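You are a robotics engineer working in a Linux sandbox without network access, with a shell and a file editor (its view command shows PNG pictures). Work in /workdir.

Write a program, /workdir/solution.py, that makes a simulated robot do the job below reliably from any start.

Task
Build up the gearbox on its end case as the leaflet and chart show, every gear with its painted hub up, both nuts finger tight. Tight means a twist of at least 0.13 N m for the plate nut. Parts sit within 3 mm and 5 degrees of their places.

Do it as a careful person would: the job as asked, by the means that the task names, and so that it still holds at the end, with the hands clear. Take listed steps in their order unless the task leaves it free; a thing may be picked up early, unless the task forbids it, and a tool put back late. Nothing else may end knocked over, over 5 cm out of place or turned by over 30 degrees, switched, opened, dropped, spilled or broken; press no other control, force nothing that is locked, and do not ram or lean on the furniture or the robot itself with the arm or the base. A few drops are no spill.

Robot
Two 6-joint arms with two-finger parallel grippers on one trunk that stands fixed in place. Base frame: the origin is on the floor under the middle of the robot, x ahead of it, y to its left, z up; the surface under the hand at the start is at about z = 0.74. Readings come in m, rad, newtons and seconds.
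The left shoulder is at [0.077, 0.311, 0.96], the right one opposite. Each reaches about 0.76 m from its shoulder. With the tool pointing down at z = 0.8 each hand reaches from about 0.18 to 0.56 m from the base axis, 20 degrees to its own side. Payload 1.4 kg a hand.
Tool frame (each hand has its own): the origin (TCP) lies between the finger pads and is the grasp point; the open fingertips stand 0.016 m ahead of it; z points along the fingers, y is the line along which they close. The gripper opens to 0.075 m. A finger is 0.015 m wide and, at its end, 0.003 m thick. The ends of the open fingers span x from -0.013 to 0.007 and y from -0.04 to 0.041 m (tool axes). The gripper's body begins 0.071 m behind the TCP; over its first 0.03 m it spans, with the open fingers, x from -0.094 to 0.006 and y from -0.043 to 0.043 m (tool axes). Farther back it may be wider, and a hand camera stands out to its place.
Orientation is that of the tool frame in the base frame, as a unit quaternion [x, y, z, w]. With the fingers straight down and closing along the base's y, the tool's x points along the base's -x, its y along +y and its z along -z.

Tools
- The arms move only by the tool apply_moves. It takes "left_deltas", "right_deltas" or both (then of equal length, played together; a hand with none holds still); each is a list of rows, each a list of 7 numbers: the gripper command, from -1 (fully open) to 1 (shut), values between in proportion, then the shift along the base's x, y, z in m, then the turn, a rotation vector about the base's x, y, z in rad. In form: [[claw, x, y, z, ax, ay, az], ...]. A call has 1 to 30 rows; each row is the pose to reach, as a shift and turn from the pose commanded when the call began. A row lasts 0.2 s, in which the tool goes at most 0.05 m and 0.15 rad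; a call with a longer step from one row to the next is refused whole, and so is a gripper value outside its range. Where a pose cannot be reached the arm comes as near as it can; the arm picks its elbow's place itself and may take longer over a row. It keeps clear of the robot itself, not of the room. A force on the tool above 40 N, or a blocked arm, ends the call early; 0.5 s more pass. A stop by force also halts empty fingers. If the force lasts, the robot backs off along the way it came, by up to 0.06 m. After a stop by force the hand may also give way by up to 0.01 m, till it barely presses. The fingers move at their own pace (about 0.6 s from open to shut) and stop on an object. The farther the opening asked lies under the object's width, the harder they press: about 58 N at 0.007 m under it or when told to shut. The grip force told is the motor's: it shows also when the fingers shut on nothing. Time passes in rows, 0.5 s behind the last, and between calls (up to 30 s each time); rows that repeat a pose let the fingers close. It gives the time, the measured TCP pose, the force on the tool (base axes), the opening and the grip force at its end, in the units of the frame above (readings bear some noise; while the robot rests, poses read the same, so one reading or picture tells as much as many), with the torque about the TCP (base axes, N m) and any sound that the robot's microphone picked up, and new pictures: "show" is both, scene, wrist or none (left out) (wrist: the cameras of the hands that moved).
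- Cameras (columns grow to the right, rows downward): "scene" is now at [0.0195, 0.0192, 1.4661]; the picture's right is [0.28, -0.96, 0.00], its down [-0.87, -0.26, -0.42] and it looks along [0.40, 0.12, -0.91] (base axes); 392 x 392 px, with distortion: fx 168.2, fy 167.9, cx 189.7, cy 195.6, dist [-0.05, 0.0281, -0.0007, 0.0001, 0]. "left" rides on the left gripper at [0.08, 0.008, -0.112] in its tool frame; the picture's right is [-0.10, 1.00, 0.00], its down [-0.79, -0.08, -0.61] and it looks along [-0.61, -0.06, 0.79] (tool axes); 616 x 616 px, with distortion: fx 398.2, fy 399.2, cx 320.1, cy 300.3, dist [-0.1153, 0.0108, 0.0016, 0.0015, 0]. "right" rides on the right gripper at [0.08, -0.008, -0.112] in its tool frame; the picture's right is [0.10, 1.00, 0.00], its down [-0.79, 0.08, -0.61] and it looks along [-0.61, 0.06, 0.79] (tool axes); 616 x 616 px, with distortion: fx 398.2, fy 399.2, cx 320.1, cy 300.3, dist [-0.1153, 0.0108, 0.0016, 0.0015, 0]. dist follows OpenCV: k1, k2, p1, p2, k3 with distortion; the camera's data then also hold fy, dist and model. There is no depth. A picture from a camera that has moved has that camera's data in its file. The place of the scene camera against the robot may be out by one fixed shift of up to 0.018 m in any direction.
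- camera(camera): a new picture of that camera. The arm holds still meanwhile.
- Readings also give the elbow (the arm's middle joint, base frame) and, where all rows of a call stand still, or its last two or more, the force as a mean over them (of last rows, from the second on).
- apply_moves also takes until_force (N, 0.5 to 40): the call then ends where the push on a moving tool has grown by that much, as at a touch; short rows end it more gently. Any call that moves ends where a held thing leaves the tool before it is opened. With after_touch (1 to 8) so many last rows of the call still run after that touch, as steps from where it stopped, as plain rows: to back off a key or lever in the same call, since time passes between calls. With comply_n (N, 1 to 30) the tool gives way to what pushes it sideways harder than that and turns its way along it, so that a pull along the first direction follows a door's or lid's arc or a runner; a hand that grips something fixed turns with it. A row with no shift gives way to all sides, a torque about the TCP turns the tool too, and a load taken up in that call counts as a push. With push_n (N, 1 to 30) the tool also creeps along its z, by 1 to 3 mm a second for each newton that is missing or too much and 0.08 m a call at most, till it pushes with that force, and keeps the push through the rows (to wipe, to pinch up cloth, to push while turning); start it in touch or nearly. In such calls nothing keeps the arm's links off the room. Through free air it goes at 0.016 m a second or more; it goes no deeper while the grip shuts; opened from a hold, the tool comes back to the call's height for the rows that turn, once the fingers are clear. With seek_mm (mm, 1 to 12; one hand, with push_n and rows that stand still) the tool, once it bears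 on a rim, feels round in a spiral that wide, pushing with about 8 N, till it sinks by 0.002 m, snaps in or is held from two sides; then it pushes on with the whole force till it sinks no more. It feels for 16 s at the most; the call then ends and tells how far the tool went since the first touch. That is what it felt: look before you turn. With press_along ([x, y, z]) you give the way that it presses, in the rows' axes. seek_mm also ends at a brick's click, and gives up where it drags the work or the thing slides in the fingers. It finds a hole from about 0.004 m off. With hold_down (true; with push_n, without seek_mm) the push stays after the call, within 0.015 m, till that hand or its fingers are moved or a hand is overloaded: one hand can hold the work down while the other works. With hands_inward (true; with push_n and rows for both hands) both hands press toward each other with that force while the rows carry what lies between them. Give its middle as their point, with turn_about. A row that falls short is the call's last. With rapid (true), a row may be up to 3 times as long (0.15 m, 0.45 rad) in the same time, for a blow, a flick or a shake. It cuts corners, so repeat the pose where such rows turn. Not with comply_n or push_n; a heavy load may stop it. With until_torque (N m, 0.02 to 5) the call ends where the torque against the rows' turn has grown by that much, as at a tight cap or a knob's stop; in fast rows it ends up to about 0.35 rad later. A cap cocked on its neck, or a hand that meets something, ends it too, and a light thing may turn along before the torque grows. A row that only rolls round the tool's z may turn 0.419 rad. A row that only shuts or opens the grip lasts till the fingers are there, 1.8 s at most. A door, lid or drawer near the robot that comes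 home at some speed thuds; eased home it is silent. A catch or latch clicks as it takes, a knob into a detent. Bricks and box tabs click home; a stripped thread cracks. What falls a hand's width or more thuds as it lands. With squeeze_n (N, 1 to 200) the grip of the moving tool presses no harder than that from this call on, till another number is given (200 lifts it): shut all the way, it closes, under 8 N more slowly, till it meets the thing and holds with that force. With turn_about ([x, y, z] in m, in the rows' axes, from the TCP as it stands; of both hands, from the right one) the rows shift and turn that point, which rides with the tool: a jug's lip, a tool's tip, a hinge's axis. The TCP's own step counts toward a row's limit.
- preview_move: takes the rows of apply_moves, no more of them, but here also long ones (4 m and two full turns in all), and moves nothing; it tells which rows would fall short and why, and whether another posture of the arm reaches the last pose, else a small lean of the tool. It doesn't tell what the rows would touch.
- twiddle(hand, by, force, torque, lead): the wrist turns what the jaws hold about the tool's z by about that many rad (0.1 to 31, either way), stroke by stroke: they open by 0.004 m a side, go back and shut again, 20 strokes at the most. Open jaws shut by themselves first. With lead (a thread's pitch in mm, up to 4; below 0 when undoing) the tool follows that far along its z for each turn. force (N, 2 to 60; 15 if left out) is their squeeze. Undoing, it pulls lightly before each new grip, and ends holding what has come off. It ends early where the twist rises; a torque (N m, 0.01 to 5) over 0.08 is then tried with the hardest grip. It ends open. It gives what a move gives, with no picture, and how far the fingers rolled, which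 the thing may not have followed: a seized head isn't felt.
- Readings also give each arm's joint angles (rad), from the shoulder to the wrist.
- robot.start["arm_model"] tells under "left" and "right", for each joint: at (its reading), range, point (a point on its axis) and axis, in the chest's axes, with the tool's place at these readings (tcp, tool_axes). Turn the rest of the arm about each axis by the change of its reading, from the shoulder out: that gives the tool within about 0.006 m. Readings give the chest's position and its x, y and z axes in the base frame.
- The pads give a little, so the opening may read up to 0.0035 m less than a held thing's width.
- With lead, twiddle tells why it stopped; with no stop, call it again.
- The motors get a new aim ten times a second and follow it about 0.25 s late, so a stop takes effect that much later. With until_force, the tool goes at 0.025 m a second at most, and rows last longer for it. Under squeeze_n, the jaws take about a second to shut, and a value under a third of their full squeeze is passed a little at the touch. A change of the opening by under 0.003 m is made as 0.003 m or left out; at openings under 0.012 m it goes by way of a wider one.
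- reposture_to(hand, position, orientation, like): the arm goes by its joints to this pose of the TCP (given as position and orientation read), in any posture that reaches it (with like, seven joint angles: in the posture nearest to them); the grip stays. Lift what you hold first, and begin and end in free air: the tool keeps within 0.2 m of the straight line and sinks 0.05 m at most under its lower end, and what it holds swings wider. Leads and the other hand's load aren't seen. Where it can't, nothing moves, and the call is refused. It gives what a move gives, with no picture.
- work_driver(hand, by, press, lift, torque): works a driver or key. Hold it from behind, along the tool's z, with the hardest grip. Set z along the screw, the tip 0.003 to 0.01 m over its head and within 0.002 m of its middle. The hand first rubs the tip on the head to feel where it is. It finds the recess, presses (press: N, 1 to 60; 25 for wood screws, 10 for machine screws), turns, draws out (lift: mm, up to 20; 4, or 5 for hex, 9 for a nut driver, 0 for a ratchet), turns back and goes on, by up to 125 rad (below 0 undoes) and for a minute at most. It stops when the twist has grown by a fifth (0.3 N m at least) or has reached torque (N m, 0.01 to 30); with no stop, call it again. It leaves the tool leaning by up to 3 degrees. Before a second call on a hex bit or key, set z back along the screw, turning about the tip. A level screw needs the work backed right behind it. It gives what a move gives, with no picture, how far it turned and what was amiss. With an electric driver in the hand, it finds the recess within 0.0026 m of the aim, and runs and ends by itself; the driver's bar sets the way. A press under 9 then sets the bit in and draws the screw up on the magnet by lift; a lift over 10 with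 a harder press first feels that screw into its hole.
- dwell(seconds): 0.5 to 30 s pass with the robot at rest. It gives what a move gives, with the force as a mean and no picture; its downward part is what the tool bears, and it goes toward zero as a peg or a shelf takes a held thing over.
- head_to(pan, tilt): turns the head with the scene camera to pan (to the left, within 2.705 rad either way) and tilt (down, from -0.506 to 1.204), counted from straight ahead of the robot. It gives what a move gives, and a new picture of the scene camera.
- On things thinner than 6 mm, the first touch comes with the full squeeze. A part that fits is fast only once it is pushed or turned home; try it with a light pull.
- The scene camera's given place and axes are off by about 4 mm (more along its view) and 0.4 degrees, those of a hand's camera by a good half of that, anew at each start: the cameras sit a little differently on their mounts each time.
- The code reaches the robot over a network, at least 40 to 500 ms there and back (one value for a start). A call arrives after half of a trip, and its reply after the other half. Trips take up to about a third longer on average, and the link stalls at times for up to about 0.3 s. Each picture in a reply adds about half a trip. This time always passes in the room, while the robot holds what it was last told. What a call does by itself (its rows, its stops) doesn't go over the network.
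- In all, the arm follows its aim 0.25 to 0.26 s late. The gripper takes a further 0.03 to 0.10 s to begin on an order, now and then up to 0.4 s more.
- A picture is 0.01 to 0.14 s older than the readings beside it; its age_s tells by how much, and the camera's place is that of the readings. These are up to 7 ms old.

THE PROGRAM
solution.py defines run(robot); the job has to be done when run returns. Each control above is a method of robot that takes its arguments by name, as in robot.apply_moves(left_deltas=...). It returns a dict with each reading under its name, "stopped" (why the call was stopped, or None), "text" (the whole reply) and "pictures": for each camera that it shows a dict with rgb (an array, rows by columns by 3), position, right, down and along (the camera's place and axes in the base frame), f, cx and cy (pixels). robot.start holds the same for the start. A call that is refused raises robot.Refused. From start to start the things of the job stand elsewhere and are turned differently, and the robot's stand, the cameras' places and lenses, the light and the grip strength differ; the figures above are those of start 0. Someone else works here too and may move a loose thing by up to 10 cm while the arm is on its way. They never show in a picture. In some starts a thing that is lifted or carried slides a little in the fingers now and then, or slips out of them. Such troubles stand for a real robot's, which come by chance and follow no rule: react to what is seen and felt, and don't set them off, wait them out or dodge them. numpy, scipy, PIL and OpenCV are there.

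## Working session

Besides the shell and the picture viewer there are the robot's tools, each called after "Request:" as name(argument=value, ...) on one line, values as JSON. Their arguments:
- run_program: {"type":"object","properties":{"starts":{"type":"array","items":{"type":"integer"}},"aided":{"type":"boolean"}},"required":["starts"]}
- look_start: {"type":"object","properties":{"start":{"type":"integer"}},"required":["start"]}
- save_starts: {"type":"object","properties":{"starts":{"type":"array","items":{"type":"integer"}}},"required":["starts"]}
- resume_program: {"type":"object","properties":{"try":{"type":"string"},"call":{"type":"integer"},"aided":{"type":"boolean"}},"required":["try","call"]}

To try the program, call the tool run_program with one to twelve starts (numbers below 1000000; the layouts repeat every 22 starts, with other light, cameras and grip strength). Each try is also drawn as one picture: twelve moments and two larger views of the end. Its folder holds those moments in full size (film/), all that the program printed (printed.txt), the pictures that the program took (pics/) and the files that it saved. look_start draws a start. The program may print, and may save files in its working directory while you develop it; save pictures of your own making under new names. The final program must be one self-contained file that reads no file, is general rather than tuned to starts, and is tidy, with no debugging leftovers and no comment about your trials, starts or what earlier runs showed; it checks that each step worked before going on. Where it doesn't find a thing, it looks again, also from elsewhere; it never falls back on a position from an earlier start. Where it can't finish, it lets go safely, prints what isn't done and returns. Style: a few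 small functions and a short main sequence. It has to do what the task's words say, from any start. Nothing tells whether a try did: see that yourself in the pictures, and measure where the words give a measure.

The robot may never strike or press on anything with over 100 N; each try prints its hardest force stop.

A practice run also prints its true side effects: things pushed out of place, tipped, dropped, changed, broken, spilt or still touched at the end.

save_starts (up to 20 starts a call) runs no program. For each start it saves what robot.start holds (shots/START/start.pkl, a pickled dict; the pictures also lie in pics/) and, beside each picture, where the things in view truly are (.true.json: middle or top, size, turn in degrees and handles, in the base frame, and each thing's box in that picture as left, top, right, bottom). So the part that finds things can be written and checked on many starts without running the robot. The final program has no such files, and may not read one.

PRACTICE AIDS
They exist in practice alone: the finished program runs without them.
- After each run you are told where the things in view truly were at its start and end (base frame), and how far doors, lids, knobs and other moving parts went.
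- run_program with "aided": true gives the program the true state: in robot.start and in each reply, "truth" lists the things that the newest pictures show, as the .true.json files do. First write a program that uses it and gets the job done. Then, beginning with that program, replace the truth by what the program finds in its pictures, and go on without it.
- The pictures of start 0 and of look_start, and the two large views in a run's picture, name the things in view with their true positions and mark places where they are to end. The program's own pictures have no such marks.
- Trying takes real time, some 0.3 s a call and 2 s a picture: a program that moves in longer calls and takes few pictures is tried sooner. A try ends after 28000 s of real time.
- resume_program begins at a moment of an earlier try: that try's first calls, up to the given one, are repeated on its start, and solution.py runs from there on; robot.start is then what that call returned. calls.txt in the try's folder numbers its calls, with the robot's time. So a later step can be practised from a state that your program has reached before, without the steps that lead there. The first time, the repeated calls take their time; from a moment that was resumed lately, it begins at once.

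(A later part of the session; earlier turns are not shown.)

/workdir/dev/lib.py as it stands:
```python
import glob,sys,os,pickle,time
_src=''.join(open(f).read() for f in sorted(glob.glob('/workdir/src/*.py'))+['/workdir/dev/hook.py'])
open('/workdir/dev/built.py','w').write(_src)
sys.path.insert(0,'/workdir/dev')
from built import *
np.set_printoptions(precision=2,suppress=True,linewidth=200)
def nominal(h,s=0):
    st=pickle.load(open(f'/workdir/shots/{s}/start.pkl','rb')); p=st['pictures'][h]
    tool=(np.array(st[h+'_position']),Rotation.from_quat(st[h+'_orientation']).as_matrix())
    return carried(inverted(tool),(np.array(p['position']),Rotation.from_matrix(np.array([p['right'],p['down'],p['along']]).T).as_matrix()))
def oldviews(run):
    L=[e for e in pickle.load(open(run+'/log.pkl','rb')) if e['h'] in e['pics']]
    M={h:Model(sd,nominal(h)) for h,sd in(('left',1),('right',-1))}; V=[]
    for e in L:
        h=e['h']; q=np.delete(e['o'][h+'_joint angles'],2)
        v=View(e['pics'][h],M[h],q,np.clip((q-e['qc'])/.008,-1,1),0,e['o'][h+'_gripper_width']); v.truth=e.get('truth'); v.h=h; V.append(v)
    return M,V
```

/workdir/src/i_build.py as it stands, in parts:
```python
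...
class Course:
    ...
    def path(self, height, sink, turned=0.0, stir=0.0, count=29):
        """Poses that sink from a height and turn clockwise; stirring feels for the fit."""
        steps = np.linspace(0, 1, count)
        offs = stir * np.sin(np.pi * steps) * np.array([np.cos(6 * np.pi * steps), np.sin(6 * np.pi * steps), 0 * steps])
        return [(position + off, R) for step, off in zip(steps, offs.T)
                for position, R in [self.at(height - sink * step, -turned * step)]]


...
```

```bash
cd /workdir && cat src/g_bench.py src/i_build.py
```

```text
# ---------------------------------------------------------------- what lies where

STOCK = {PLATE: 1, WHITE: 1, YELLOW: 2, GREEN: 2, BLUE: 2, ORANGE: 1, RED: 1, BEARING: 2, HUB: 2, SLEEVE: 4, NUT: 2}
AREA = (0.12, -0.55), (0.9, 0.9)
REACH = cv2.convexHull(np.float32(np.vstack([arc(SHOULDER[0], y, 0, 0.76)[:, :2] for y in (SHOULDER[1], -SHOULDER[1])])))[:, 0]
# The robot's own trunk and the feet of its arms, with room to spare, as cylinders: x, y, radius, top over the bench.
TRUNK = [(0.13, y, 0.05, 0.14) for y in np.linspace(-0.41, 0.41, 28)] + [(0.06, y, 0.09, 0.27) for y in (0.3, -0.3)]
# Looks over the bench: x, y, z of the tool, heading and lean in degrees. The last one is the arm's resting place.
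LOOKS = {"left": [(0.42, 0.54, 1.0, 15, 20), (0.36, 0.50, 0.98, 60, 5), (0.40, 0.40, 0.98, -45, 20), (0.44, 0.30, 1.0, 0, 22),
                  (0.44, 0.12, 1.0, -25, 20), (0.36, 0.24, 0.98, -90, 8), (0.25, 0.20, 1.0, -5, 0), RESTS[1]],
         "right": [(0.43, -0.34, 1.0, -5, 20), (0.34, -0.28, 0.98, -55, 5), (0.40, -0.22, 0.98, 55, 20), (0.45, -0.12, 1.0, 0, 22),
                   (0.42, 0.02, 1.0, 25, 20), (0.35, -0.08, 0.98, 100, 8), (0.25, -0.06, 1.0, 10, 0), RESTS[-1]]}


def look_pose(x, y, z, heading, lean):
    return np.array([x, y, z]), facing(np.radians(heading), np.radians(lean))


@dataclass(eq=False)
class Part:
    """A part with its pose: in the base frame, or in the tool's while it is held. It is `down` once a close look
    has shown how it fell over."""
    kind: Kind
    pose: tuple
    down: bool = False

    def sort(self):
        """Its kind, whichever way up it is."""
        return self.kind.proper or self.kind

    def cylinders(self):
        x, y, z = self.pose[0] - UP * BENCH
        if self.kind is PLATE:
            spots = placed(self.pose, spread([-18 * MM, 0, 18 * MM], np.linspace(-98, 98, 15) * MM, [0]))
            return [(x, y, 12 * MM, z + PLATE.height) for x, y, _ in spots]
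        return [(x, y, self.kind.radius, z + 10 * MM), (x, y, min(self.kind.neck, 15 * MM), z + self.kind.height)]

    def squared(self, yaw):
        """The nearest heading at which the jaws meet its flats, if it has any."""
        step = {**dict.fromkeys([PLATE, *LYING.values()], np.pi), NUT: np.pi / 3}.get(self.kind)
        return yaw + (bearing_of(self.pose[1][:, 0]) - yaw + step / 2) % step - step / 2 if step else yaw

    def hull(self):
        """Points round the part, in its own frame."""
        if self.kind is PLATE:
            return np.vstack([rectangle(28 * MM, 108 * MM, z, 12)[:, :3] for z in (0, PLATE.height)])
        rings = (0, self.kind.radius), (10 * MM, self.kind.radius), (self.kind.height, self.kind.neck)
        return np.vstack([arc(0, 0, z, radius, count=16)[:, :3] for z, radius in rings])

    def measure(self, view, pose, moves, doubt):
        return measure(view, lambda eye: part_outline(self.kind, eye), pose, moves, doubt, self.kind in PAINTED)

    def balls(self, tool):
        points = placed(carried(tool, self.pose), self.hull())
        return np.c_[points, np.zeros(len(points))]


class Bench:
    """The map of the bench, the case, the loose parts and whatever else stands in the way."""

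    def __init__(self, views):
        self.grains = calibrate(views)
        plan = Plan(views, *AREA, 3 * MM)
        self.outline = cv2.intersectConvexConvex(plan.bench(), REACH)[1][:, 0]
        score, position, yaw = plan.within(self.outline).find(CASE, 1, np.radians(np.arange(-14, 15, 2)))[0]
        if score < 0.25:
            raise Trouble("the end case is not in sight")
        self.case = fit_edges(views, case_outline, standing(position, yaw), [0.01, 0.01, 0, 0, 0, 0.05], (8, 5, 3, 2))[0]
        self.parts, self.built, self.nuts, self.duds, self.walls = [], [], [], [], []
        for view in views:
            self.hide_case(view)
        self.search(views, 0.2)
        self.walls = self.find_walls(plan)

    def at(self, post, height=0.0):
        """The place on a post's axis at that height over the bench."""
        return placed(self.case, np.r_[post[:2], height])

    def hide_case(self, view, loose=()):
        """Masks the case in a view, with what is on it and these loose parts."""
        for post in (LEFT, RIGHT, *PILLARS, *STUDS):
            view.hide(placed(self.case, np.vstack([arc(*post[:2], z, post[2] + 2 * MM)[:, :3] for z in post[3:]])))
        for part in (*self.built, *loose):
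            view.hide(placed(part.pose, np.vstack([part.hull() + off for off in spread(*[(-3 * MM, 3 * MM)] * 3)])))

    def taken(self, margin=0.0):
        """Discs (x, y, radius) over the loose parts, the case and what lies behind the walls."""
        behind = [(x + back, y, radius) for x, y, radius, _ in self.walls for back in (-0.01, 0.03, 0.07, 0.11)]
        cylinders = [c for part in self.parts for c in part.cylinders()] + self.case_cylinders() + behind
        return [(x, y, radius + margin) for x, y, radius, *_ in cylinders]

    def missing(self):
        """How many parts of each kind are unaccounted for."""
        return Counter(STOCK) - Counter(part.sort() for part in self.parts + self.built)

    def crowded(self, part, but=None):
        """Whether another loose part is known to lie at this one's place."""
        return any(length(other.pose[0] - part.pose[0]) < 18 * MM for other in self.parts if other is not but)

    def forget(self, *parts):
        """Gives up parts that are not where they seemed to be."""
        self.parts = [part for part in self.parts if part not in parts]
        self.duds += parts

    def search(self, views, least, fallen=False):
        """Adds the missing parts that these views show."""
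        coarse, fine = Plan(views, *AREA, 3 * MM), Plan(views, *AREA, 1.25 * MM)
        for kind, count in self.missing().items():
            plan, yaws = (coarse, np.radians(np.arange(-90, 90, 3))) if kind is PLATE else (fine, (0.0,))
            plan.within(self.outline, self.taken())
            duds = [part.pose[0] for part in self.duds if part.sort() is kind]
            lies = [(kind, 1)] + [(ways[kind], 0.7) for ways in (UPSET, LYING) if fallen and kind in ways]
            finds = [(score * trust, Part(lie, standing(*place)))
                     for lie, trust in lies for score, *place in plan.find(lie, count, yaws, duds)]
            for score, part in sorted(finds, key=lambda find: -find[0]):
                note('   found', part.kind.name, '%.2f' % score, part.pose[0] * 1e3)
                if score > least and self.missing()[kind] and not self.crowded(part):
                    self.parts.append(Part(kind, part.pose) if kind in LYING else part)

    def find_walls(self, plan):
        """Whatever stands at the back of the bench, as a row of cylinders on the first cells that hide its top."""
        wood, seen = plan.layer(5, "wood")
        hidden = ((wood < 0.3) & (seen > 0.5)).astype(np.uint8)
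        for x, y, radius in self.taken(15 * MM):
            cv2.circle(hidden, plan.cells((x, y)).tolist(), int(radius / plan.cell), 0, -1)
        hidden = cv2.morphologyEx(hidden, cv2.MORPH_OPEN, disc(4))
        hidden[:plan.cells(self.case[0])[1] + 30] = 0
        feet = [plan.low + plan.cell * np.array([hidden[:, k].argmax(), k]) for k in range(0, plan.shape[1], 5) if hidden[:, k].any()]
        return [(x + 0.02 + back, y, 0.02, top) for x, y in feet for back, top in ((0, 0.05), (0.008, 0.12), (0.02, 0.27))]

    def case_cylinders(self):
        rim = [(x, y, 9 * MM, 13 * MM) for x, y in rectangle(70 * MM, 120 * MM, 0, 16)[:, :2]]
        body = [(x, y, 40 * MM, 21 * MM) for x, y in spread([-0.02, 0.02], np.linspace(-0.075, 0.075, 5))]
        posts = [(x, y, radius, top) for x, y, radius, _, top in (SHORT, LEFT, RIGHT, *PILLARS, *STUDS)]
        return [(*self.at(np.array(c))[:2], *c[2:]) for c in rim + body + posts]

    def obstacles(self, but=None):
        parts = [c for part in self.parts + self.built if part is not but for c in part.cylinders()]
        return np.array(TRUNK + self.walls + self.case_cylinders() + parts)

    def free_places(self, kind):
        """Poses on the bench that leave room round such a part, each with whether that room is scant."""
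        obstacles, spots = self.obstacles(), spread(np.arange(0.2, 0.6, 0.025), np.arange(-0.4, 0.6, 0.025))
        for spot, yaw in product(spots, np.radians(np.arange(0, 180, 22.5)) if kind is PLATE else [0.0]):
            own = np.array(Part(kind, standing(spot, yaw)).cylinders())
            room = cdist(own[:, :2], obstacles[:, :2]) - obstacles[:, 2] - own[:, 2:3]
            if room.min() > 8 * MM and all(cv2.pointPolygonTest(self.outline, c[:2], True) > c[2] + 0.03 for c in own):
                yield standing(spot, yaw), room.min() < 20 * MM

    def seat(self, post):
        """The height at which the next part on a post comes to rest."""
        below = [part for part in self.built if length((part.pose[0] - self.at(post))[:2]) < 5 * MM]
        return post.foot + sum(part.kind.height for part in below)

    def add(self, kind, post):
        self.built.append(Part(kind, (self.at(post, self.seat(post)), self.case[1])))


def survey(arms):
    """Each hand looks over its side of the bench and comes to rest; if the case does not show, again from elsewhere."""
    for arm in arms:
        arm.rise_to(1.02)
        arm.reposture(arm.aim_for(look_pose(*LOOKS[arm.hand][-1])))
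    for higher in (0, 0.03, -0.02):
        with suppress(Trouble):
            views = []
            for arm in arms:
                for look in LOOKS[arm.hand]:
                    aims = arm.between(arm.aim, arm.aim_for(raised(look_pose(*look), higher)))
                    arm.play(aims + aims[-1:] * 2, look=True)
                    views.append(arm.view)
            return Bench(views)
    raise Stuck("the end case was not found")
# ---------------------------------------------------------------- putting parts in their places

PAD = np.array([2, 0, 11]) * MM
STEPS = np.arange(-6, 6.1, 0.6) * MM
LEAD, SNUG, NUT_GAP = 0.5 * MM, 0.2, 2 * NUT.neck + 16 * MM


def check_hold(arm):
    """Measures in the newest picture how the part now lies in the fingers: it may have sunk, or swung between the pads."""
    check_grip(arm)
    view, tool = arm.view, arm.view.tool()
    pose = carried(tool, arm.held.pose)
    sinks, swings = spread(np.arange(-8, 10, 0.5) * MM, np.linspace(-0.4, 0.15, 23)).T
    turns = np.outer(swings, tool[1][:, 1])
    slips = np.c_[np.outer(sinks, view.pose[1][:, 1]) + np.cross(turns, pose[0] - placed(tool, PAD)), turns]
    pose, share = arm.held.measure(view, pose, slips, [1.2 * MM] * 3 + [0.02] * 3)
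    note('   held %.2f' % share, difference(carried(inverted(tool), pose), arm.held.pose) * 1e3)
    if share > 0.45:
        arm.held.pose = carried(inverted(tool), pose)
    view.hide(arm.held.balls(tool)[:, :3])


def check_case(view, bench):
    """The case's pose as this picture has it."""
    shifts = spread(STEPS, STEPS, STEPS[2::4], [0], [0], [0]) @ block_diag(view.pose[1], np.eye(3)).T
    covered, capped = bench.seat(RIGHT), bench.seat(MIDDLE) > MIDDLE.foot
    case, share = measure(view, lambda eye: case_outline(eye, covered, capped), bench.case, shifts, [1.5 * MM] * 3 + [0.002] * 3)
    note('   case %.2f' % share, difference(case, bench.case) * 1e3)
    return case if share > 0.3 else bench.case


@dataclass
class Course:
    """How a part in some hold is brought down a post."""
    grip: Grip
    case: tuple
    post: Post

    def at(self, height, turned=0.0):
        """The tool's pose with the part at that height."""
        return holding(self.grip.inner, placed(self.case, [self.post.x, self.post.y, height]), self.grip.yaw + turned)

    def path(self, height, sink, turned=0.0, stir=0.0, count=29):
        """Poses that sink from a height and turn clockwise; stirring feels for the fit."""
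        steps = np.linspace(0, 1, count)
        offs = stir * np.sin(np.pi * steps) * np.array([np.cos(6 * np.pi * steps), np.sin(6 * np.pi * steps), 0 * steps])
        return [(position + off, R) for step, off in zip(steps, offs.T)
                for position, R in [self.at(height - sink * step, -turned * step)]]


def hover(arm, bench, post):
    """Holds the part upright over a post and measures both."""
    kind = arm.held.kind
    site = post_site(bench, kind, post, 1 * MM)
    for _ in range(4):
        grip = best_grip(arm, kind, arm.held.pose, site)
        if grip.cost == np.inf:
            break
        yaw = grip.yaw + site.swing
        over = holding(grip.inner, bench.at(post, post.top + HOVER), yaw)
        if arm.adrift or length(difference(over, arm.tool()) * [1, 1, 0.3, 0.1, 0.1, 0.1]) > 0.02:
            travel(arm, bench, over, look=False)
        arm.settle(over, look=True)
        keep('over', arm.view, arm.held, bench.case, bench.seat(LEFT))
        check_hold(arm)
        if length(difference(arm.held.pose, grip.inner)[3:]) < 0.08:
            return Course(grip._replace(inner=arm.held.pose, yaw=yaw), check_case(arm.view, bench), post)
    raise Trouble(f"the {kind.name} cannot be brought to its place in this hold")


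def lower_onto(arm, bench, post):
    """Lowers the held part till it has gone on a post; where it catches at the mouth, it is stirred gently."""
    for _ in range(4):
        course = hover(arm, bench, post)
        top = course.at(post.top)
        if arm.poise(top, 9 * MM, 1.2 * MM) and arm.lower(top[0][2] - 7 * MM, 1.5) and arm.tool()[0][2] > top[0][2] - 8 * MM:
            note('   at', difference(arm.tool(), top) * 1e3)
            arm.follow(course.path(post.top - 4 * MM, 6 * MM, stir=3 * MM), push=1)
        off = difference(arm.tool(), top)
        note('   on', off * 1e3, arm.reply[arm.hand + '_force'])
        check_grip(arm)
        if off[2] < -7 * MM and length(off[:2]) < 6 * MM:
            return course
        arm.glide(course.at(post.top + HOVER), 8 * MM)
    raise Trouble(f"the {arm.held.kind.name} did not go on")


def enter(arm, bench, post):
    """Gets the held part onto a post. If it slips out near there, a look tells whether it has dropped on by itself."""
    kind = arm.held.kind
    course = Course(best_grip(arm, kind, arm.held.pose, post_site(bench, kind, post, 1 * MM)), bench.case, post)
    try:
        return lower_onto(arm, bench, post)
    except Trouble:
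        if arm.held or length((arm.tool()[0] - bench.at(post))[:2]) > 60 * MM:
            raise
    travel(arm, bench, course.at(post.top + 2 * HOVER), look=False)
    arm.gap = 2 * kind.neck + 6 * MM
    arm.settle(course.at(post.top + 2 * HOVER), look=True)
    course.case = check_case(arm.view, bench)
    high, share = sticking(arm.view, course.case, kind, post, bench.seat(post))
    if high < -5 * MM or share < (0.3 if kind is WHITE else 0.5):
        raise Trouble(f"the {kind.name} slipped out")
    return course


def sticking(view, case, kind, post, seat):
    """How far over its seat a part on a post is seen to stick, and the share of its outline that shows there."""
    part = Part(kind, carried(case, ([post.x, post.y, seat], np.eye(3))))
    keep('after', view, [part], case)
    view.hide(placed(case, np.vstack([arc(post.x, post.y, z, post.radius)[:, :3] for z in (seat + kind.height, post.top + 0.01)])))
    lifts = spread([0], [0], np.arange(-10, 60, 0.5) * MM, [0], [0], [0])
    if kind is PLATE:
        lifts = spread([0], [0], np.arange(-3, 22, 0.5) * MM, np.linspace(-0.08, 0.08, 17), np.linspace(-0.08, 0.08, 9), [0])
    pose, share = part.measure(view, part.pose, lifts, [1 * MM] * 3 + [0] * 3)
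    note('   seat %.2f' % share, difference(pose, part.pose) * 1e3)
    return (placed(pose, part.hull()) - placed(part.pose, part.hull()))[:, 2].max(), share


def thread(arm, bench, post):
    """Puts the held part on its shaft, takes it as far down as the hand can follow, and lets it slide home."""
    kind, seat, course = arm.held.kind, bench.seat(post), enter(arm, bench, post)
    for push in (0.5, 2.5, 5.5):
        arm.glide(course.at(seat + course.grip.fall), 6 * MM, push=push)
        note('   low', difference(arm.tool(), course.at(seat + course.grip.fall)) * 1e3, arm.reply[arm.hand + '_force'])
        if push > 1:
            arm.glide(arm.tool())
        arm.held = None
        arm.grip(2 * kind.neck + 10 * MM, look=True)
        high, share = sticking(arm.view, course.case, kind, post, seat)
        if high < 4 * MM or share < 0.6:
            bench.add(kind, post)
            return arm.glide(course.at(post.top + HOVER), 18 * MM)
        arm.glide(course.at(seat + max(high, course.grip.fall) + 3 * MM), 6 * MM)
        arm.grip(0)
    raise Stuck(f"the {kind.name} does not go down to its seat")


def press(arm, pose, push):
    """Comes down on a spot with the shut fingertips, presses, eases off and rises."""
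    arm.glide(raised(pose, 28 * MM))
    for share in (0, 0.4, 1, 0.4):
        arm.glide(pose, 4 * MM, push=push * share)
        note('   press', difference(arm.tool(), pose) * 1e3, arm.reply[arm.hand + '_force'])
    arm.glide(raised(pose, 28 * MM), 8 * MM)


def plate_height(course, bench):
    """How far the plate's highest corner is seen to stand over its seat; NaN if the plate does not show."""
    arm, post = course.grip.arm, course.post
    arm.glide(course.at(post.top + HOVER), 9 * MM, look=True)
    high, share = sticking(arm.view, check_case(arm.view, bench), PLATE, post, post.foot)
    return high if share > 0.35 else np.nan


def cap(arm, bench, post):
    """Lays the held plate over studs and bearings and presses it down; if it binds, the nuts draw it the last bit."""
    part, course = arm.held, enter(arm, bench, post)
    arm.glide(course.at(post.foot + 8 * MM), 3 * MM, push=2)
    arm.glide(arm.tool())
    low, arm.held = arm.tool(), None
    arm.grip(2 * PLATE.neck + 6 * MM)
    if plate_height(course, bench) > 17 * MM:
        arm.glide(low, 6 * MM)
        arm.grip(0)
        arm.held = part
        raise Trouble("the plate lies on top of a stud")
    arm.grip(0)
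    for push, allowed in ((4, 3 * MM), (8, 3 * MM), (12, 5 * MM), (15, 6 * MM), (15, 7.5 * MM)):
        for y in (68 * MM, -68 * MM, 0):
            press(arm, replace(course, post=post._replace(y=y)).at(post.foot + 7.5 * MM), push)
        if plate_height(course, bench) < allowed:
            return bench.add(PLATE, post)
    raise Stuck("the plate does not go down to its seat")


def start_nut(arm, bench, post):
    """Turns the held nut onto its stud, till a light pull shows that the thread has taken."""
    for _ in range(6):
        course = hover(arm, bench, post)
        top = course.at(post.top)
        arm.poise(top, 8 * MM, 1 * MM)
        arm.lower(top[0][2] - 2 * MM, 0.5)
        arm.follow(course.path(post.top - 1 * MM, LEAD, STROKE, stir=2.5 * MM), push=1)
        low = arm.tool()[0][2]
        arm.glide(course.at(post.top + 13 * MM, -STROKE), 3 * MM)
        check_grip(arm)
        note('   pull %.1f' % ((arm.tool()[0][2] - low) * 1e3))
        if arm.tool()[0][2] - low < 6.5 * MM:
            arm.glide(course.at(post.top - 1.5 * MM, -STROKE), 3 * MM)
            return course
    raise Trouble("the nut did not take its thread")


def stands_fast(arm, stroke):
    """Turns the nut step by step; True once it is so tight that it prises the softly shut jaws apart, or off itself."""
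    least, twist = arm.opening, 0.0
    for step in zip(stroke, stroke[1:]):
        arm.follow(step)
        note('    step %.1f' % (arm.opening * 1e3), arm.reply[arm.hand + '_ft_torque'][2], '%.1f' % np.degrees(turn_between(arm.tool()[1], step[1][1])[2]))
        least, twist = min(least, arm.opening), max(twist, arm.reply[arm.hand + "_ft_torque"][2])
        if arm.opening < NUT.neck:
            return twist > 1.25 * SNUG
        if arm.opening > least + 0.6 * MM:
            return True
    return False


def run_down(course, height):
    """Turns a nut down from a height, stroke by stroke, and gives the height at which it is tight.
    The soft grip cannot overtighten it."""
    arm, foot = course.grip.arm, course.post.foot
    for _ in range(45):
        wary = height < foot + 3 * LEAD or "torque" in (arm.reply["stopped"] or "")
        stroke = course.path(max(height, foot), LEAD, STROKE, count=17)
        arm.grip(NUT_GAP)
        if arm.adrift:
            arm.reposture(arm.aim_for(arm.tool()))
        arm.follow(stroke[::-1])
        arm.grip(0, squeeze_n=30)
        note('   stroke %.1f' % (height * 1e3), 'width %.1f' % (arm.opening * 1e3), difference(arm.tool(), stroke[0]) * 1e3)
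        if arm.opening < 2 * NUT.neck - 4 * MM:
            arm.grip(NUT_GAP)
            raise Trouble("the nut came off its stud")
        if arm.opening > 2 * NUT.neck + 3 * MM:
            height = max(height, foot) + 3 * LEAD
        elif not wary:
            arm.follow(stroke, until_torque=SNUG)
        elif stands_fast(arm, stroke):
            note('   tight', 'width %.1f' % (arm.opening * 1e3), arm.reply[arm.hand + '_ft_torque'], np.degrees(turn_between(arm.tool()[1], stroke[0][1])))
            arm.grip(NUT_GAP)
            arm.glide(raised(arm.tool(), 30 * MM), 8 * MM)
            return height
        height -= LEAD
    raise Stuck("a nut does not come tight")


def screw(arm, bench, post):
    """Screws the held nut on its stud."""
    course = start_nut(arm, bench, post)
    course.grip, arm.held = course.grip._replace(inner=in_hand(NUT, lean_of(course.grip.inner))), None
    bench.nuts.append((course, run_down(course, post.top - 1.5 * MM)))
    bench.add(NUT, post)


def retighten(arms, bench, course, height):
    """Tries a nut again till it turns no farther, since the plate may have settled under it."""
    arm = course.grip.arm
    for _ in range(5):
        with suppress(Trouble):
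            park(arms, bench, but=arm)
            arm.gap = NUT_GAP
            travel(arm, bench, course.at(course.post.top + HOVER, -STROKE), look=False)
            arm.glide(course.at(height + 1 * MM, -STROKE), 6 * MM)
            before, height = height, run_down(course, height)
            if before <= height < course.post.foot + 2.7 * MM:
                return
    raise Stuck("a nut is not known to be tight with the plate on its seat")


def fit(arms, bench, kind, post):
    """Fetches a part and mounts it. After a mishap it is stood down or looked for, and taken in another way."""
    puts, arm, mishaps = put_grips(arms, bench, kind, post), arms[0], 0
    for _ in range(30 if puts else 0):
        try:
            if arm.held:
                stand_down(arm, bench, puts)
            look_again(arms, bench, np.r_[arm.tool()[0][:2], BENCH], 0.15 * max(mishaps - 1, 0))
            ways = list(islice(choices(arms, bench, kind, puts), 1 + mishaps // 2 * 2))
            if not ways:
                bench.forget(*[part for part in bench.parts if part.sort() is kind])
                continue
            (take, part, direct), arm = ways[-1], ways[-1][0].arm
            note('  >', kind.name, arm.hand, direct, 'cost %.1f' % take.cost, np.degrees([lean_of(take.inner), take.yaw]), part.pose[0][:2] * 1e3)
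            park(arms, bench, but=arm)
            if pick(bench, part, take) and direct:
                return {PLATE: cap, NUT: screw}.get(kind, thread)(arm, bench, post)
            if arm.held:
                mishaps = 0
        except Trouble as trouble:
            note(f"Trying again: {trouble}")
            mishaps += 1
    raise Stuck(f"the {kind.name} cannot be brought to its place")


def withdraw(arms, bench):
    """Stands down what is held, lets go and takes the hands clear."""
    for arm, _ in product(arms, range(3)):
        with suppress(Trouble):
            if arm.held and arm.tool()[0][2] > BENCH + 35 * MM:
                stand_down(arm, bench)
            arm.held = None
            if arm.gap == 0:
                arm.grip(arm.opening + 10 * MM)
            park([arm], bench)


# ---------------------------------------------------------------- the job

ORDER = [(YELLOW, SHORT), (RED, RIGHT), (WHITE, LEFT), (HUB, RIGHT), (SLEEVE, LEFT), (ORANGE, RIGHT), (YELLOW, LEFT),
         (SLEEVE, RIGHT), (SLEEVE, LEFT), (BLUE, RIGHT), (GREEN, LEFT), (HUB, RIGHT), (SLEEVE, LEFT), (GREEN, RIGHT),
         (BLUE, LEFT), (BEARING, RIGHT), (BEARING, LEFT), (PLATE, MIDDLE), (NUT, STUDS[0]), (NUT, STUDS[1])]


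def run(robot):
    arms, bench = [Arm(robot, hand) for hand in LOOKS], None
    try:
        bench = survey(arms)
        for kind, post in ORDER:
            fit(arms, bench, kind, post)
        for nut in bench.nuts:
            retighten(arms, bench, *nut)
        print("The gearbox is built and both nuts are tight.")
    except Exception as why:
        left = [kind.name for kind, _ in ORDER[len(bench.built) if bench else 0:]]
        print(f"Stopped: {why}. Not done:", ", ".join(left + ["the last tightening of the nuts"]))
    if bench:
        withdraw(arms, bench)
```

```bash
cd /workdir && cat src/h_work.py && ls runs/072_start20/pics | awk -F_ '$1>=405 && $1<=660' | tr '\n' ' '
```

```text
# ---------------------------------------------------------------- taking parts and standing them down

HOVER, STROKE = 14 * MM, np.radians(120)


def travel(arm, bench, pose, look=True):
    """Takes the hand over everything to a pose, and there a picture."""
    if arm.adrift:
        arm.rise_to(0.96)
        arm.reposture(arm.aim)
    room, aims = route(arm, pose, bench.obstacles())
    note('  room %.0f' % (room * 1e3))
    if room < 0:
        raise Trouble(f"the {arm.hand} arm has no free way")
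    done = arm.play(aims + aims[-1:], look)
    check_grip(arm)
    if not done:
        raise Trouble(f"the {arm.hand} arm was stopped on its way")
    if look:
        orient(arm, bench)


def slipped(arm):
    return arm.held and arm.opening < thickness(arm.held.kind, arm.held.pose) - 7 * MM


def check_grip(arm):
    if slipped(arm):
        kind, arm.held = arm.held.kind, None
        raise Trouble(f"the {kind.name} slipped out")


def park(arms, bench, but=None):
    """Takes the arms to their resting places."""
    for arm in arms:
        rest = look_pose(*LOOKS[arm.hand][-1])
        if arm is not but:
            if length(arm.tool()[0] - rest[0]) > 0.04:
                travel(arm, bench, rest, look=False)
            arm.adrift = True


def orient(arm, bench):
    """Places the arm's newest picture on the map."""
    view, clear = arm.view, arm.view.clear.copy()
    bench.hide_case(view)
    if arm.held:
        view.hide(arm.held.balls(view.tool())[:, :3])
    locate(view, bench.grains)
    view.clear = clear


def lengthwise(pose):
    return tuple(bearing_of(pose[1][:, 0]) + np.array([0, np.pi]))


def loose_site(bench, part, room=3 * MM):
    """Where a part lies; a lying nut is taken across its axis unless there is no room to spare."""
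    fixed = part.kind in CROSSWISE or part.kind is LYING[NUT] and room > 0
    return Site(part.pose[0], bench.obstacles(part), 12 * MM, lengthwise(part.pose) if fixed else (), room=room)


def post_site(bench, kind, post, room=3 * MM):
    seat = bench.seat(post)
    site = Site(bench.at(post, seat), bench.obstacles(), 10 * MM, rise=post.top + HOVER - seat, room=room)
    if kind is PLATE:
        return replace(site, spare=6 * MM, yaws=lengthwise(bench.case), falls=(13.5 * MM,))
    if kind is NUT:
        return replace(site, spare=16 * MM, swing=STROKE / 2)
    return replace(site, falls=tuple(np.arange(4 * MM, np.clip(post.top - seat - 10 * MM, 5 * MM, 55 * MM), 8 * MM)))


def put_grips(arms, bench, kind, post):
    """The ways to hold a part on its post; if possible only those in which the hand's camera sees it well."""
    site = post_site(bench, kind, post)
    return grips(arms, kind, site, leans=LEANS[3:8]) or grips(arms, kind, site)


def through_grips(bench, part, puts):
    """Grips on a loose part whose hold also serves for one of the grips `puts`, each with the cost of both."""
    site = loose_site(bench, part)
    takes = [(best_grip(put.arm, part.kind, put.inner, site), put) for put in puts]
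    return [take._replace(cost=take.cost + put.cost) for take, put in takes if take.cost < np.inf]


def plain_grips(arms, bench, part):
    """Grips on a loose part; on a fallen one they cost the less, the nearer to upright they can roll it."""
    for take in grips(arms, part.kind, loose_site(bench, part)):
        held = Part(part.kind, carried(inverted(holding(take.inner, part.pose[0], take.yaw)), part.pose))
        yield take._replace(cost=take.cost + 12 * (1 - rolled(held)[0])) if part.down else take


def choices(arms, bench, kind, puts):
    """Ways to take a part of a kind, the handiest first: the grip, the part, and whether the hold serves to mount it."""
    leans = np.radians(np.arange(-20, 58, 1.5))
    tiers = ((lambda part: [] if part.kind.proper else through_grips(bench, part, puts), True),
             (lambda part: plain_grips(arms, bench, part), False),
             (lambda part: grips(arms, part.kind, loose_site(bench, part, -5 * MM), makeshift, leans), False))
    for takes, direct in tiers:
        ways = [(take, part, direct) for part in bench.parts if part.sort() is kind for take in takes(part)]
        yield from sorted(ways, key=lambda way: way[0].cost)


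def guesses(part):
    """Where to begin looking for a part's outline: a nut may lie on any face, and the long plate's height matters."""
    if part.kind is NUT:
        return [part] + [Part(kind, (part.pose[0], rot_z(yaw))) for kind, yaw in tumbles(NUT, 30)]
    return [Part(part.kind, raised(part.pose, z * MM)) for z in ((0, -4, 4, 8) if part.kind is PLATE else (0,))]


def odd_guesses(part):
    """A part that was dropped may also rest with one side on something, and a ring may stand on its edge."""
    kind, position = part.kind, part.pose[0]
    leaning = [Part(kind, (standing(position, height=kind.radius * tilt)[0], rot_z(yaw) @ rot_y(tilt)))
               for yaw, tilt in spread(np.radians(np.arange(0, 360, 45)), (0.2, 0.4))]
    return leaning + [Part(LYING[kind], standing(position, yaw)) for yaw in np.radians(np.arange(0, 180, 20)) if kind in RINGS]


def level_moves(reach, degrees=(0,)):
    return spread(*[np.arange(-reach, reach + 1) * MM] * 2, [0], [0], [0], np.radians(degrees))


def white_gear(view, position, doubt):
    """The white gear as it lies near a place, judged by its colours and edges, and how sure that is."""
    finds = []
    for score, kind, pose in sorted(white_gear_lies(view, position), key=lambda lie: (lie[1] is LYING[WHITE], -lie[0]))[:14]:
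        exact, share = Part(kind, pose).measure(view, pose, level_moves(6), doubt)
        finds.append((Part(kind, exact if share > 0.6 else pose, bool(kind.proper)), score + 0.3 * share))
    return max(finds, key=lambda find: find[1])


def best_fit(view, guesses, doubt, least):
    """The largest share of a guessed part's outline that is found near its place, and the part there if that is enough."""
    best = least, None
    for guess in guesses:
        most, step = (12, 6) if guess.kind in LYING.values() else {NUT: (27, 6), PLATE: (3, 1)}.get(guess.sort(), (0, 1))
        level = level_moves(16, np.arange(-most, most + 1, step))
        moves = level if guess.kind.proper else np.r_[level, level @ block_diag(view.pose[1], np.eye(3)).T]
        pose, share = guess.measure(view, guess.pose, moves, doubt)
        if share > max(best[0], 0.5 if guess.kind.proper else 0):
            best = share, Part(guess.kind, pose, bool(guess.kind.proper))
    note('   see %.2f' % best[0], best[1] and best[1].kind.name, best[1] and difference(best[1].pose, guesses[0].pose) * 1e3)
    return best


def size_up(view, part):
    """A loose part as a close picture shows it, or None."""
    doubt = [3 * MM, 3 * MM, 1.5 * MM] + [0.01 * (part.kind is PLATE)] * 2 + [0.05]
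    if part.kind is WHITE:
        part, score = white_gear(view, part.pose[0], doubt)
        note('   lie %.2f' % score, part.kind.name, part.pose[0] * 1e3, np.degrees(bearing_of(part.pose[1][:, 0])))
        if part.down:
            return part if score > 0.55 else None
    if part.down:
        pose, share = part.measure(view, part.pose, np.zeros((1, 6)), np.divide(doubt, 3))
        return replace(part, pose=pose) if share > 0.5 else part
    share, seen = best_fit(view, guesses(part), doubt, 0.45)
    if share < 0.6 and part.kind in (*RINGS, *PAINTED, WHITE):
        return best_fit(view, odd_guesses(part), doubt[:3] + [0.06] * 3, 0.72)[1] or seen
    return seen


def look_closely(bench, part, grip):
    """A loose part as it is seen from over a grip."""
    try:
        travel(grip.arm, bench, raised(holding(grip.inner, part.pose[0], grip.yaw), 40 * MM))
        keep('see', grip.arm.view, part)
        seen = size_up(grip.arm.view, part)
        if not seen or seen.down and bench.crowded(seen, but=part):
            raise Trouble(f"the {part.kind.name} is not where it seemed to be")
        return seen
    except Trouble:
        bench.forget(part)
        raise


def inspect(bench, part, grip):
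    """Measures a loose part from close by; gives the grip that fits it as it lies, or None if that needs a new plan."""
    for _ in range(3):
        seen = look_closely(bench, part, grip)
        fell, moved = seen.down != part.down, length((seen.pose[0] - part.pose[0])[:2]) > 7 * MM
        part.kind, part.pose, part.down = seen.kind, seen.pose, seen.down
        yaw = part.squared(grip.yaw)
        fits = best_grip(grip.arm, part.kind, grip.inner, replace(loose_site(bench, part, 0), yaws=(yaw,))).cost < np.inf
        if part.sort() is not NUT or fits and abs(yaw - grip.yaw) < 0.55:
            grip = grip._replace(yaw=yaw)
        if fell or moved and not fits:
            break
        if not moved:
            return grip
    return None


def grasp(arm, low, width, push):
    """Lands round a part and shuts the jaws; if they catch on what lies under its neck, once more a little higher."""
    for _ in range(4):
        arm.land(low, push)
        note('   landed', difference(arm.tool(), low) * 1e3)
        if abs(arm.tool()[0][2] - low[0][2] - 0.3 * MM) < 2.5 * MM:
            break
    arm.grip(0, squeeze_n=100)
    if arm.opening > width + 4 * MM:
        arm.grip(width + 12 * MM)
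        arm.glide(raised(low, 3 * MM), 1 * MM)
        arm.grip(0)
    note('   down', difference(arm.tool(), low) * 1e3, 'width %.1f' % (arm.opening * 1e3), arm.reply[arm.hand + '_force'])
    return arm.tool()[0][2] - low[0][2]


def pick(bench, part, grip):
    """Takes a loose part, after a close look at it; True if the hold is as it was meant to be."""
    arm, kind, width = grip.arm, part.kind, thickness(part.kind, grip.inner)
    arm.gap = min(width + (9 if kind is YELLOW else 12) * MM, FULL_OPENING)
    grip = inspect(bench, part, grip)
    if not grip:
        return False
    high = grasp(arm, holding(grip.inner, part.pose[0], grip.yaw), width, 0.4 if part.sort() is NUT else 1)
    bench.parts.remove(part)
    miss = abs(arm.opening - width + 1 * MM)
    if miss > (7 if kind.proper or kind is NUT else 3) * MM or high > 9 * MM:
        if part.sort() in LYING and arm.opening > 5 * MM:
            bench.parts.append(Part(part.sort(), standing(part.pose[0])))
        arm.grip(width + 12 * MM)
        raise Trouble(f"the {kind.name} was not gripped well")
    position, R = carried(inverted(arm.tool()), part.pose if kind.proper else (part.pose[0], rot_z(part.squared(grip.yaw))))
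    arm.held = Part(kind, (position * [1, 0, 1], R))
    return -5 * MM < high < 4 * MM and miss < 3 * MM and part.pose[1][2, 2] > 0.995


def resting_place(arm, bench, kind, inner, puts):
    """The tool's pose that stands a part on a free place from which one of the grips `puts` can fetch it."""
    ways, handy = [], [0.38, 0.15 * (puts[0].arm if puts else arm).side, BENCH]
    for pose, scant in sorted(bench.free_places(kind), key=lambda place: length(place[0][0] - handy) + 0.2 * place[1]):
        leave = best_grip(arm, kind, inner, loose_site(bench, Part(kind, pose), (-8 if lean_of(inner) > 0.88 else 3) * MM))
        if leave.cost < np.inf:
            fetch = min((take.cost for take in through_grips(bench, Part(kind, pose), puts[:4])), default=99)
            ways.append((leave.cost + fetch + 10 * scant, holding(inner, pose[0], leave.yaw)))
            if sum(way[0] < 99 for way in ways) == 8 or len(ways) == 40:
                break
    if not ways:
        raise Trouble(f"there is no place for the {kind.name}")
    return min(ways, key=lambda way: way[0])[1]


def stand_down(arm, bench, puts=()):
    """Stands the held part on the bench; one that had fallen over is rolled so that it settles on its next face."""
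    kind, inner, after = arm.held.kind, arm.held.pose, arm.held.kind
    if kind.proper and (kind.proper in LYING or rolled(arm.held)[0] > 0.3):
        inner, after = rolled(arm.held)[1], kind.proper
    low = resting_place(arm, bench, after, inner, puts)
    note('   stand', after.name, low[0] * 1e3, np.degrees([lean_of(inner), bearing_of(carried(low, inner)[1][:, 0])]))
    travel(arm, bench, raised(low, 25 * MM), look=False)
    arm.settle(low, 12 * MM)
    arm.lower(low[0][2], 1)
    position, R = carried(arm.tool(), inner)
    bench.parts.append(Part(after, standing(position, bearing_of(R[:, 0]))))
    arm.held = None
    arm.grip(arm.opening + 13 * MM)
    arm.glide(raised(low, 30 * MM))


def look_again(arms, bench, near, doubt):
    """Looks for what is missing: first round a place, then all over the bench; the more doubt, the sooner it looks on."""
    sights = sorted(zip(bench.grains, [(arm, look) for arm in arms for look in LOOKS[arm.hand]]),
                    key=lambda sight: length(sight[0].view.pose[0] - near) + 1 - sight[0].view.sees(near[None])[0])
    views = []
    for batch, least in ((sights[:2], 0.35 + doubt), (sights[2:5], 0.25 + doubt), (sights[5:], 0.08)):
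        if not bench.missing():
            return
        for _, (arm, look) in sorted(batch, key=lambda sight: sight[1][0].side):
            park(arms, bench, but=arm)
            arm.gap = FULL_OPENING
            travel(arm, bench, look_pose(*look))
            bench.hide_case(arm.view, bench.parts)
            views.append(arm.view)
        keep('look', views, bench)
        bench.search(views, least, fallen=True)


411_left.json 411_left.png 417_left.json 417_left.png 422_left.json 422_left.png 424_left.json 424_left.png 425_left.json 425_left.png 430_right.json 430_right.png 431_right.json 431_right.png 435_left.json 435_left.png 436_left.json 436_left.png 437_left.json 437_left.png 441_right.json 441_right.png 445_left.json 445_left.png 447_left.json 447_left.png 448_left.json 448_left.png 449_left.json 449_left.png 452_right.json 452_right.png 456_left.json 456_left.png 457_left.json 457_left.png 458_left.json 458_left.png 459_left.json 459_left.png 460_left.json 460_left.png 461_left.json 461_left.png 462_left.json 462_left.png 464_left.json 464_left.png 465_left.json 465_left.png 469_right.json 469_right.png 473_left.json 473_left.png 474_left.json 474_left.png 477_right.json 477_right.png 478_right.json 478_right.png 479_right.json 479_right.png 480_right.json 480_right.png 481_right.json 481_right.png 482_right.json 482_right.png 483_right.json 483_right.png 487_left.json 487_left.png 488_left.json 488_left.png 489_left.json 489_left.png 490_left.json 490_left.png 491_left.json 491_left.png 492_left.json 492_left.png 493_left.json 493_left.png 494_left.json 494_left.png 495_left.json 495_left.png 499_right.json 499_right.png 500_right.json 500_right.png 501_right.json 501_right.png 502_right.json 502_right.png 503_right.json 503_right.png 505_right.json 505_right.png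 506_right.json 506_right.png 507_right.json 507_right.png 510_left.json 510_left.png 511_left.json 511_left.png 512_left.json 512_left.png 513_left.json 513_left.png 514_left.json 514_left.png 518_right.json 518_right.png 519_right.json 519_right.png 523_left.json 523_left.png 527_right.json 527_right.png 529_right.json 529_right.png 530_right.json 530_right.png 531_right.json 531_right.png 532_right.json 532_right.png 533_right.json 533_right.png 536_left.json 536_left.png 537_left.json 537_left.png 538_left.json 538_left.png 539_left.json 539_left.png 540_left.json 540_left.png 541_left.json 541_left.png 542_left.json 542_left.png 545_right.json 545_right.png 549_left.json 549_left.png 550_left.json 550_left.png 555_right.json 555_right.png 556_right.json 556_right.png 557_right.json 557_right.png 558_right.json 558_right.png 559_right.json 559_right.png 560_right.json 560_right.png 561_right.json 561_right.png 564_left.json 564_left.png 565_left.json 565_left.png 566_left.json 566_left.png 567_left.json 567_left.png 571_right.json 571_right.png 575_left.json 575_left.png 576_left.json 576_left.png 578_left.json 578_left.png 579_left.json 579_left.png 583_right.json 583_right.png 584_right.json 584_right.png 585_right.json 585_right.png 586_right.json 586_right.png 587_right.json 587_right.png 588_right.json 588_right.png 589_right.json 589_right.png 592_left.json 592_left.png 593_left.json 593_left.png 594_left.json 594_left.png 595_left.json 595_left.png 596_left.json 596_left.png 597_left.json 597_left.png 600_right.json 600_right.png 605_left.json 605_left.png 606_left.json 606_left.png 610_right.json 610_right.png 611_right.json 611_right.png 612_right.json 612_right.png 613_right.json 613_right.png 614_right.json 614_right.png 615_right.json 615_right.png 616_right.json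 616_right.png 619_left.json 619_left.png 620_left.json 620_left.png 621_left.json 621_left.png 622_left.json 622_left.png 623_left.json 623_left.png 634_left.json 634_left.png 638_right.json 638_right.png 639_right.json 639_right.png 643_left.json 643_left.png 649_left.json 649_left.png 656_left.json 656_left.png 
```

```bash
cd /workdir && cat dev/ov.py; ls runs/072_start20; sed -n '415,430p;618,660p' runs/072_start20/calls.txt | cut -c1-170; python - <<'E'
import cv2, numpy as np
fs=['000_scene','422_left','424_left','425_left','430_right','431_right','623_left','634_left','643_left']
import os
ims=[]
for f in fs:
    p=f'runs/072_start20/pics/{f}.png'
    if not os.path.exists(p):
        print('no',p); continue
    im=cv2.resize(cv2.imread(p),(520,520)); cv2.putText(im,f,(5,20),0,0.7,(0,255,255),2); ims.append(im)
while len(ims)%3: ims.append(np.zeros_like(ims[0]))
cv2.imwrite('pics/m.png',np.vstack([np.hstack(ims[i:i+3]) for i in range(0,len(ims),3)]))
E
```

```text
import sys; sys.path.insert(0,'/workdir/dev')
from lib import *
def crop(view,centre,sets,half=70,sc=4,label='',gamma=.7):
    c=np.clip(view.project(centre[None])[0].astype(int),half,616-half); x0,y0=c-half
    im=cv2.resize(view.rgb[y0:y0+2*half,x0:x0+2*half],None,fx=sc,fy=sc,interpolation=cv2.INTER_CUBIC)
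    im=np.ascontiguousarray((255*(im[...,::-1]/255.)**gamma).astype(np.uint8))
    for pts,col in sets:
        for p in view.project(pts): cv2.circle(im,tuple(np.rint((p-(x0,y0)+.5)*sc-.5).astype(int).tolist()),1,col,-1)
    im=np.ascontiguousarray(im[::-1,::-1]); cv2.putText(im,label,(3,14),0,.5,(0,0,255),1); return im
def sheet(ims,cols,out='/workdir/pics/m.png'):
    ims=list(ims)
    while len(ims)%cols: ims.append(ims[0]*0)
    cv2.imwrite(out,np.vstack([np.hstack(ims[i:i+cols]) for i in range(0,len(ims),cols)]))
def outl(view,kind,pose): return placed(pose,part_outline(kind,placed(inverted(pose),view.pose[0]))[:,:3])
def caseo(view,case): return placed(case,case_outline(placed(inverted(case),view.pose[0]))[:,:3])
def show(f,**k):
    o=undump(f); v=o[0]; lab=f.split('/')[-2][4:]+f.split('/')[-1][:-4]
    if '_see' in f or '_grip' in f: return crop(v,o[1].pose[0]+UP*.01,[(outl(v,o[1].kind,o[1].pose),(255,0,255))],label=lab,**k)
    if '_over' in f:
        P=carried(v.tool(),o[1].pose); return crop(v,P[0],[(outl(v,o[1].kind,P),(255,0,255)),(caseo(v,o[2]),(0,255,0))],label=lab,**k)
    if '_after' in f: return crop(v,o[1][-1].pose[0]+UP*.01,[(outl(v,o[1][-1].kind,o[1][-1].pose),(255,0,255)),(caseo(v,o[2]),(0,255,0))],label=lab,**k)
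if __name__=='__main__':
    cols,half,sc=map(int,sys.argv[1:4])
    sheet([show(f,half=half,sc=sc) for f in sys.argv[4:]],cols)
calls.txt
film
film.png
pics
printed.txt
solution.py
415 1149.2 s apply_moves
416 1153.2 s apply_moves
417 1154.5 s apply_moves
418 1155.4 s reposture_to
419 1158.6 s apply_moves
420 1162.1 s apply_moves
421 1166.4 s apply_moves
422 1167.3 s reposture_to
423 1170.3 s apply_moves
424 1174.5 s apply_moves
425 1177.5 s apply_moves
426 1180.9 s apply_moves
427 1184.4 s apply_moves
428 1187.7 s apply_moves
429 1190.4 s apply_moves
430 1191.9 s apply_moves
618 1746.0 s reposture_to
619 1749.9 s apply_moves
620 1755.1 s apply_moves
621 1757.7 s apply_moves
622 1759.6 s apply_moves
623 1761.2 s apply_moves
624 1767.0 s apply_moves
625 1769.6 s apply_moves
626 1771.5 s apply_moves
627 1773.1 s apply_moves
628 1774.6 s apply_moves
629 1779.9 s apply_moves
630 1781.0 s apply_moves
631 1782.0 s reposture_to
632 1786.8 s apply_moves
633 1791.5 s apply_moves
634 1794.0 s apply_moves
635 1796.0 s apply_moves
636 1797.5 s apply_moves
637 1801.6 s apply_moves
638 1804.1 s apply_moves
639 1807.0 s apply_moves
640 1809.5 s apply_moves
641 1812.0 s apply_moves
642 1814.6 s apply_moves
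643 1816.5 s apply_moves
644 1823.1 s apply_moves
645 1825.0 s apply_moves
646 1826.4 s apply_moves
647 1828.4 s apply_moves
648 1832.6 s apply_moves
649 1834.7 s apply_moves
650 1839.5 s apply_moves
651 1841.1 s apply_moves
652 1845.4 s apply_moves
653 1848.0 s apply_moves
654 1852.7 s apply_moves
655 1854.2 s apply_moves
656 1858.5 s apply_moves
657 1860.7 s apply_moves
658 1865.0 s apply_moves
659 1866.9 s apply_moves
660 1871.3 s apply_moves
```

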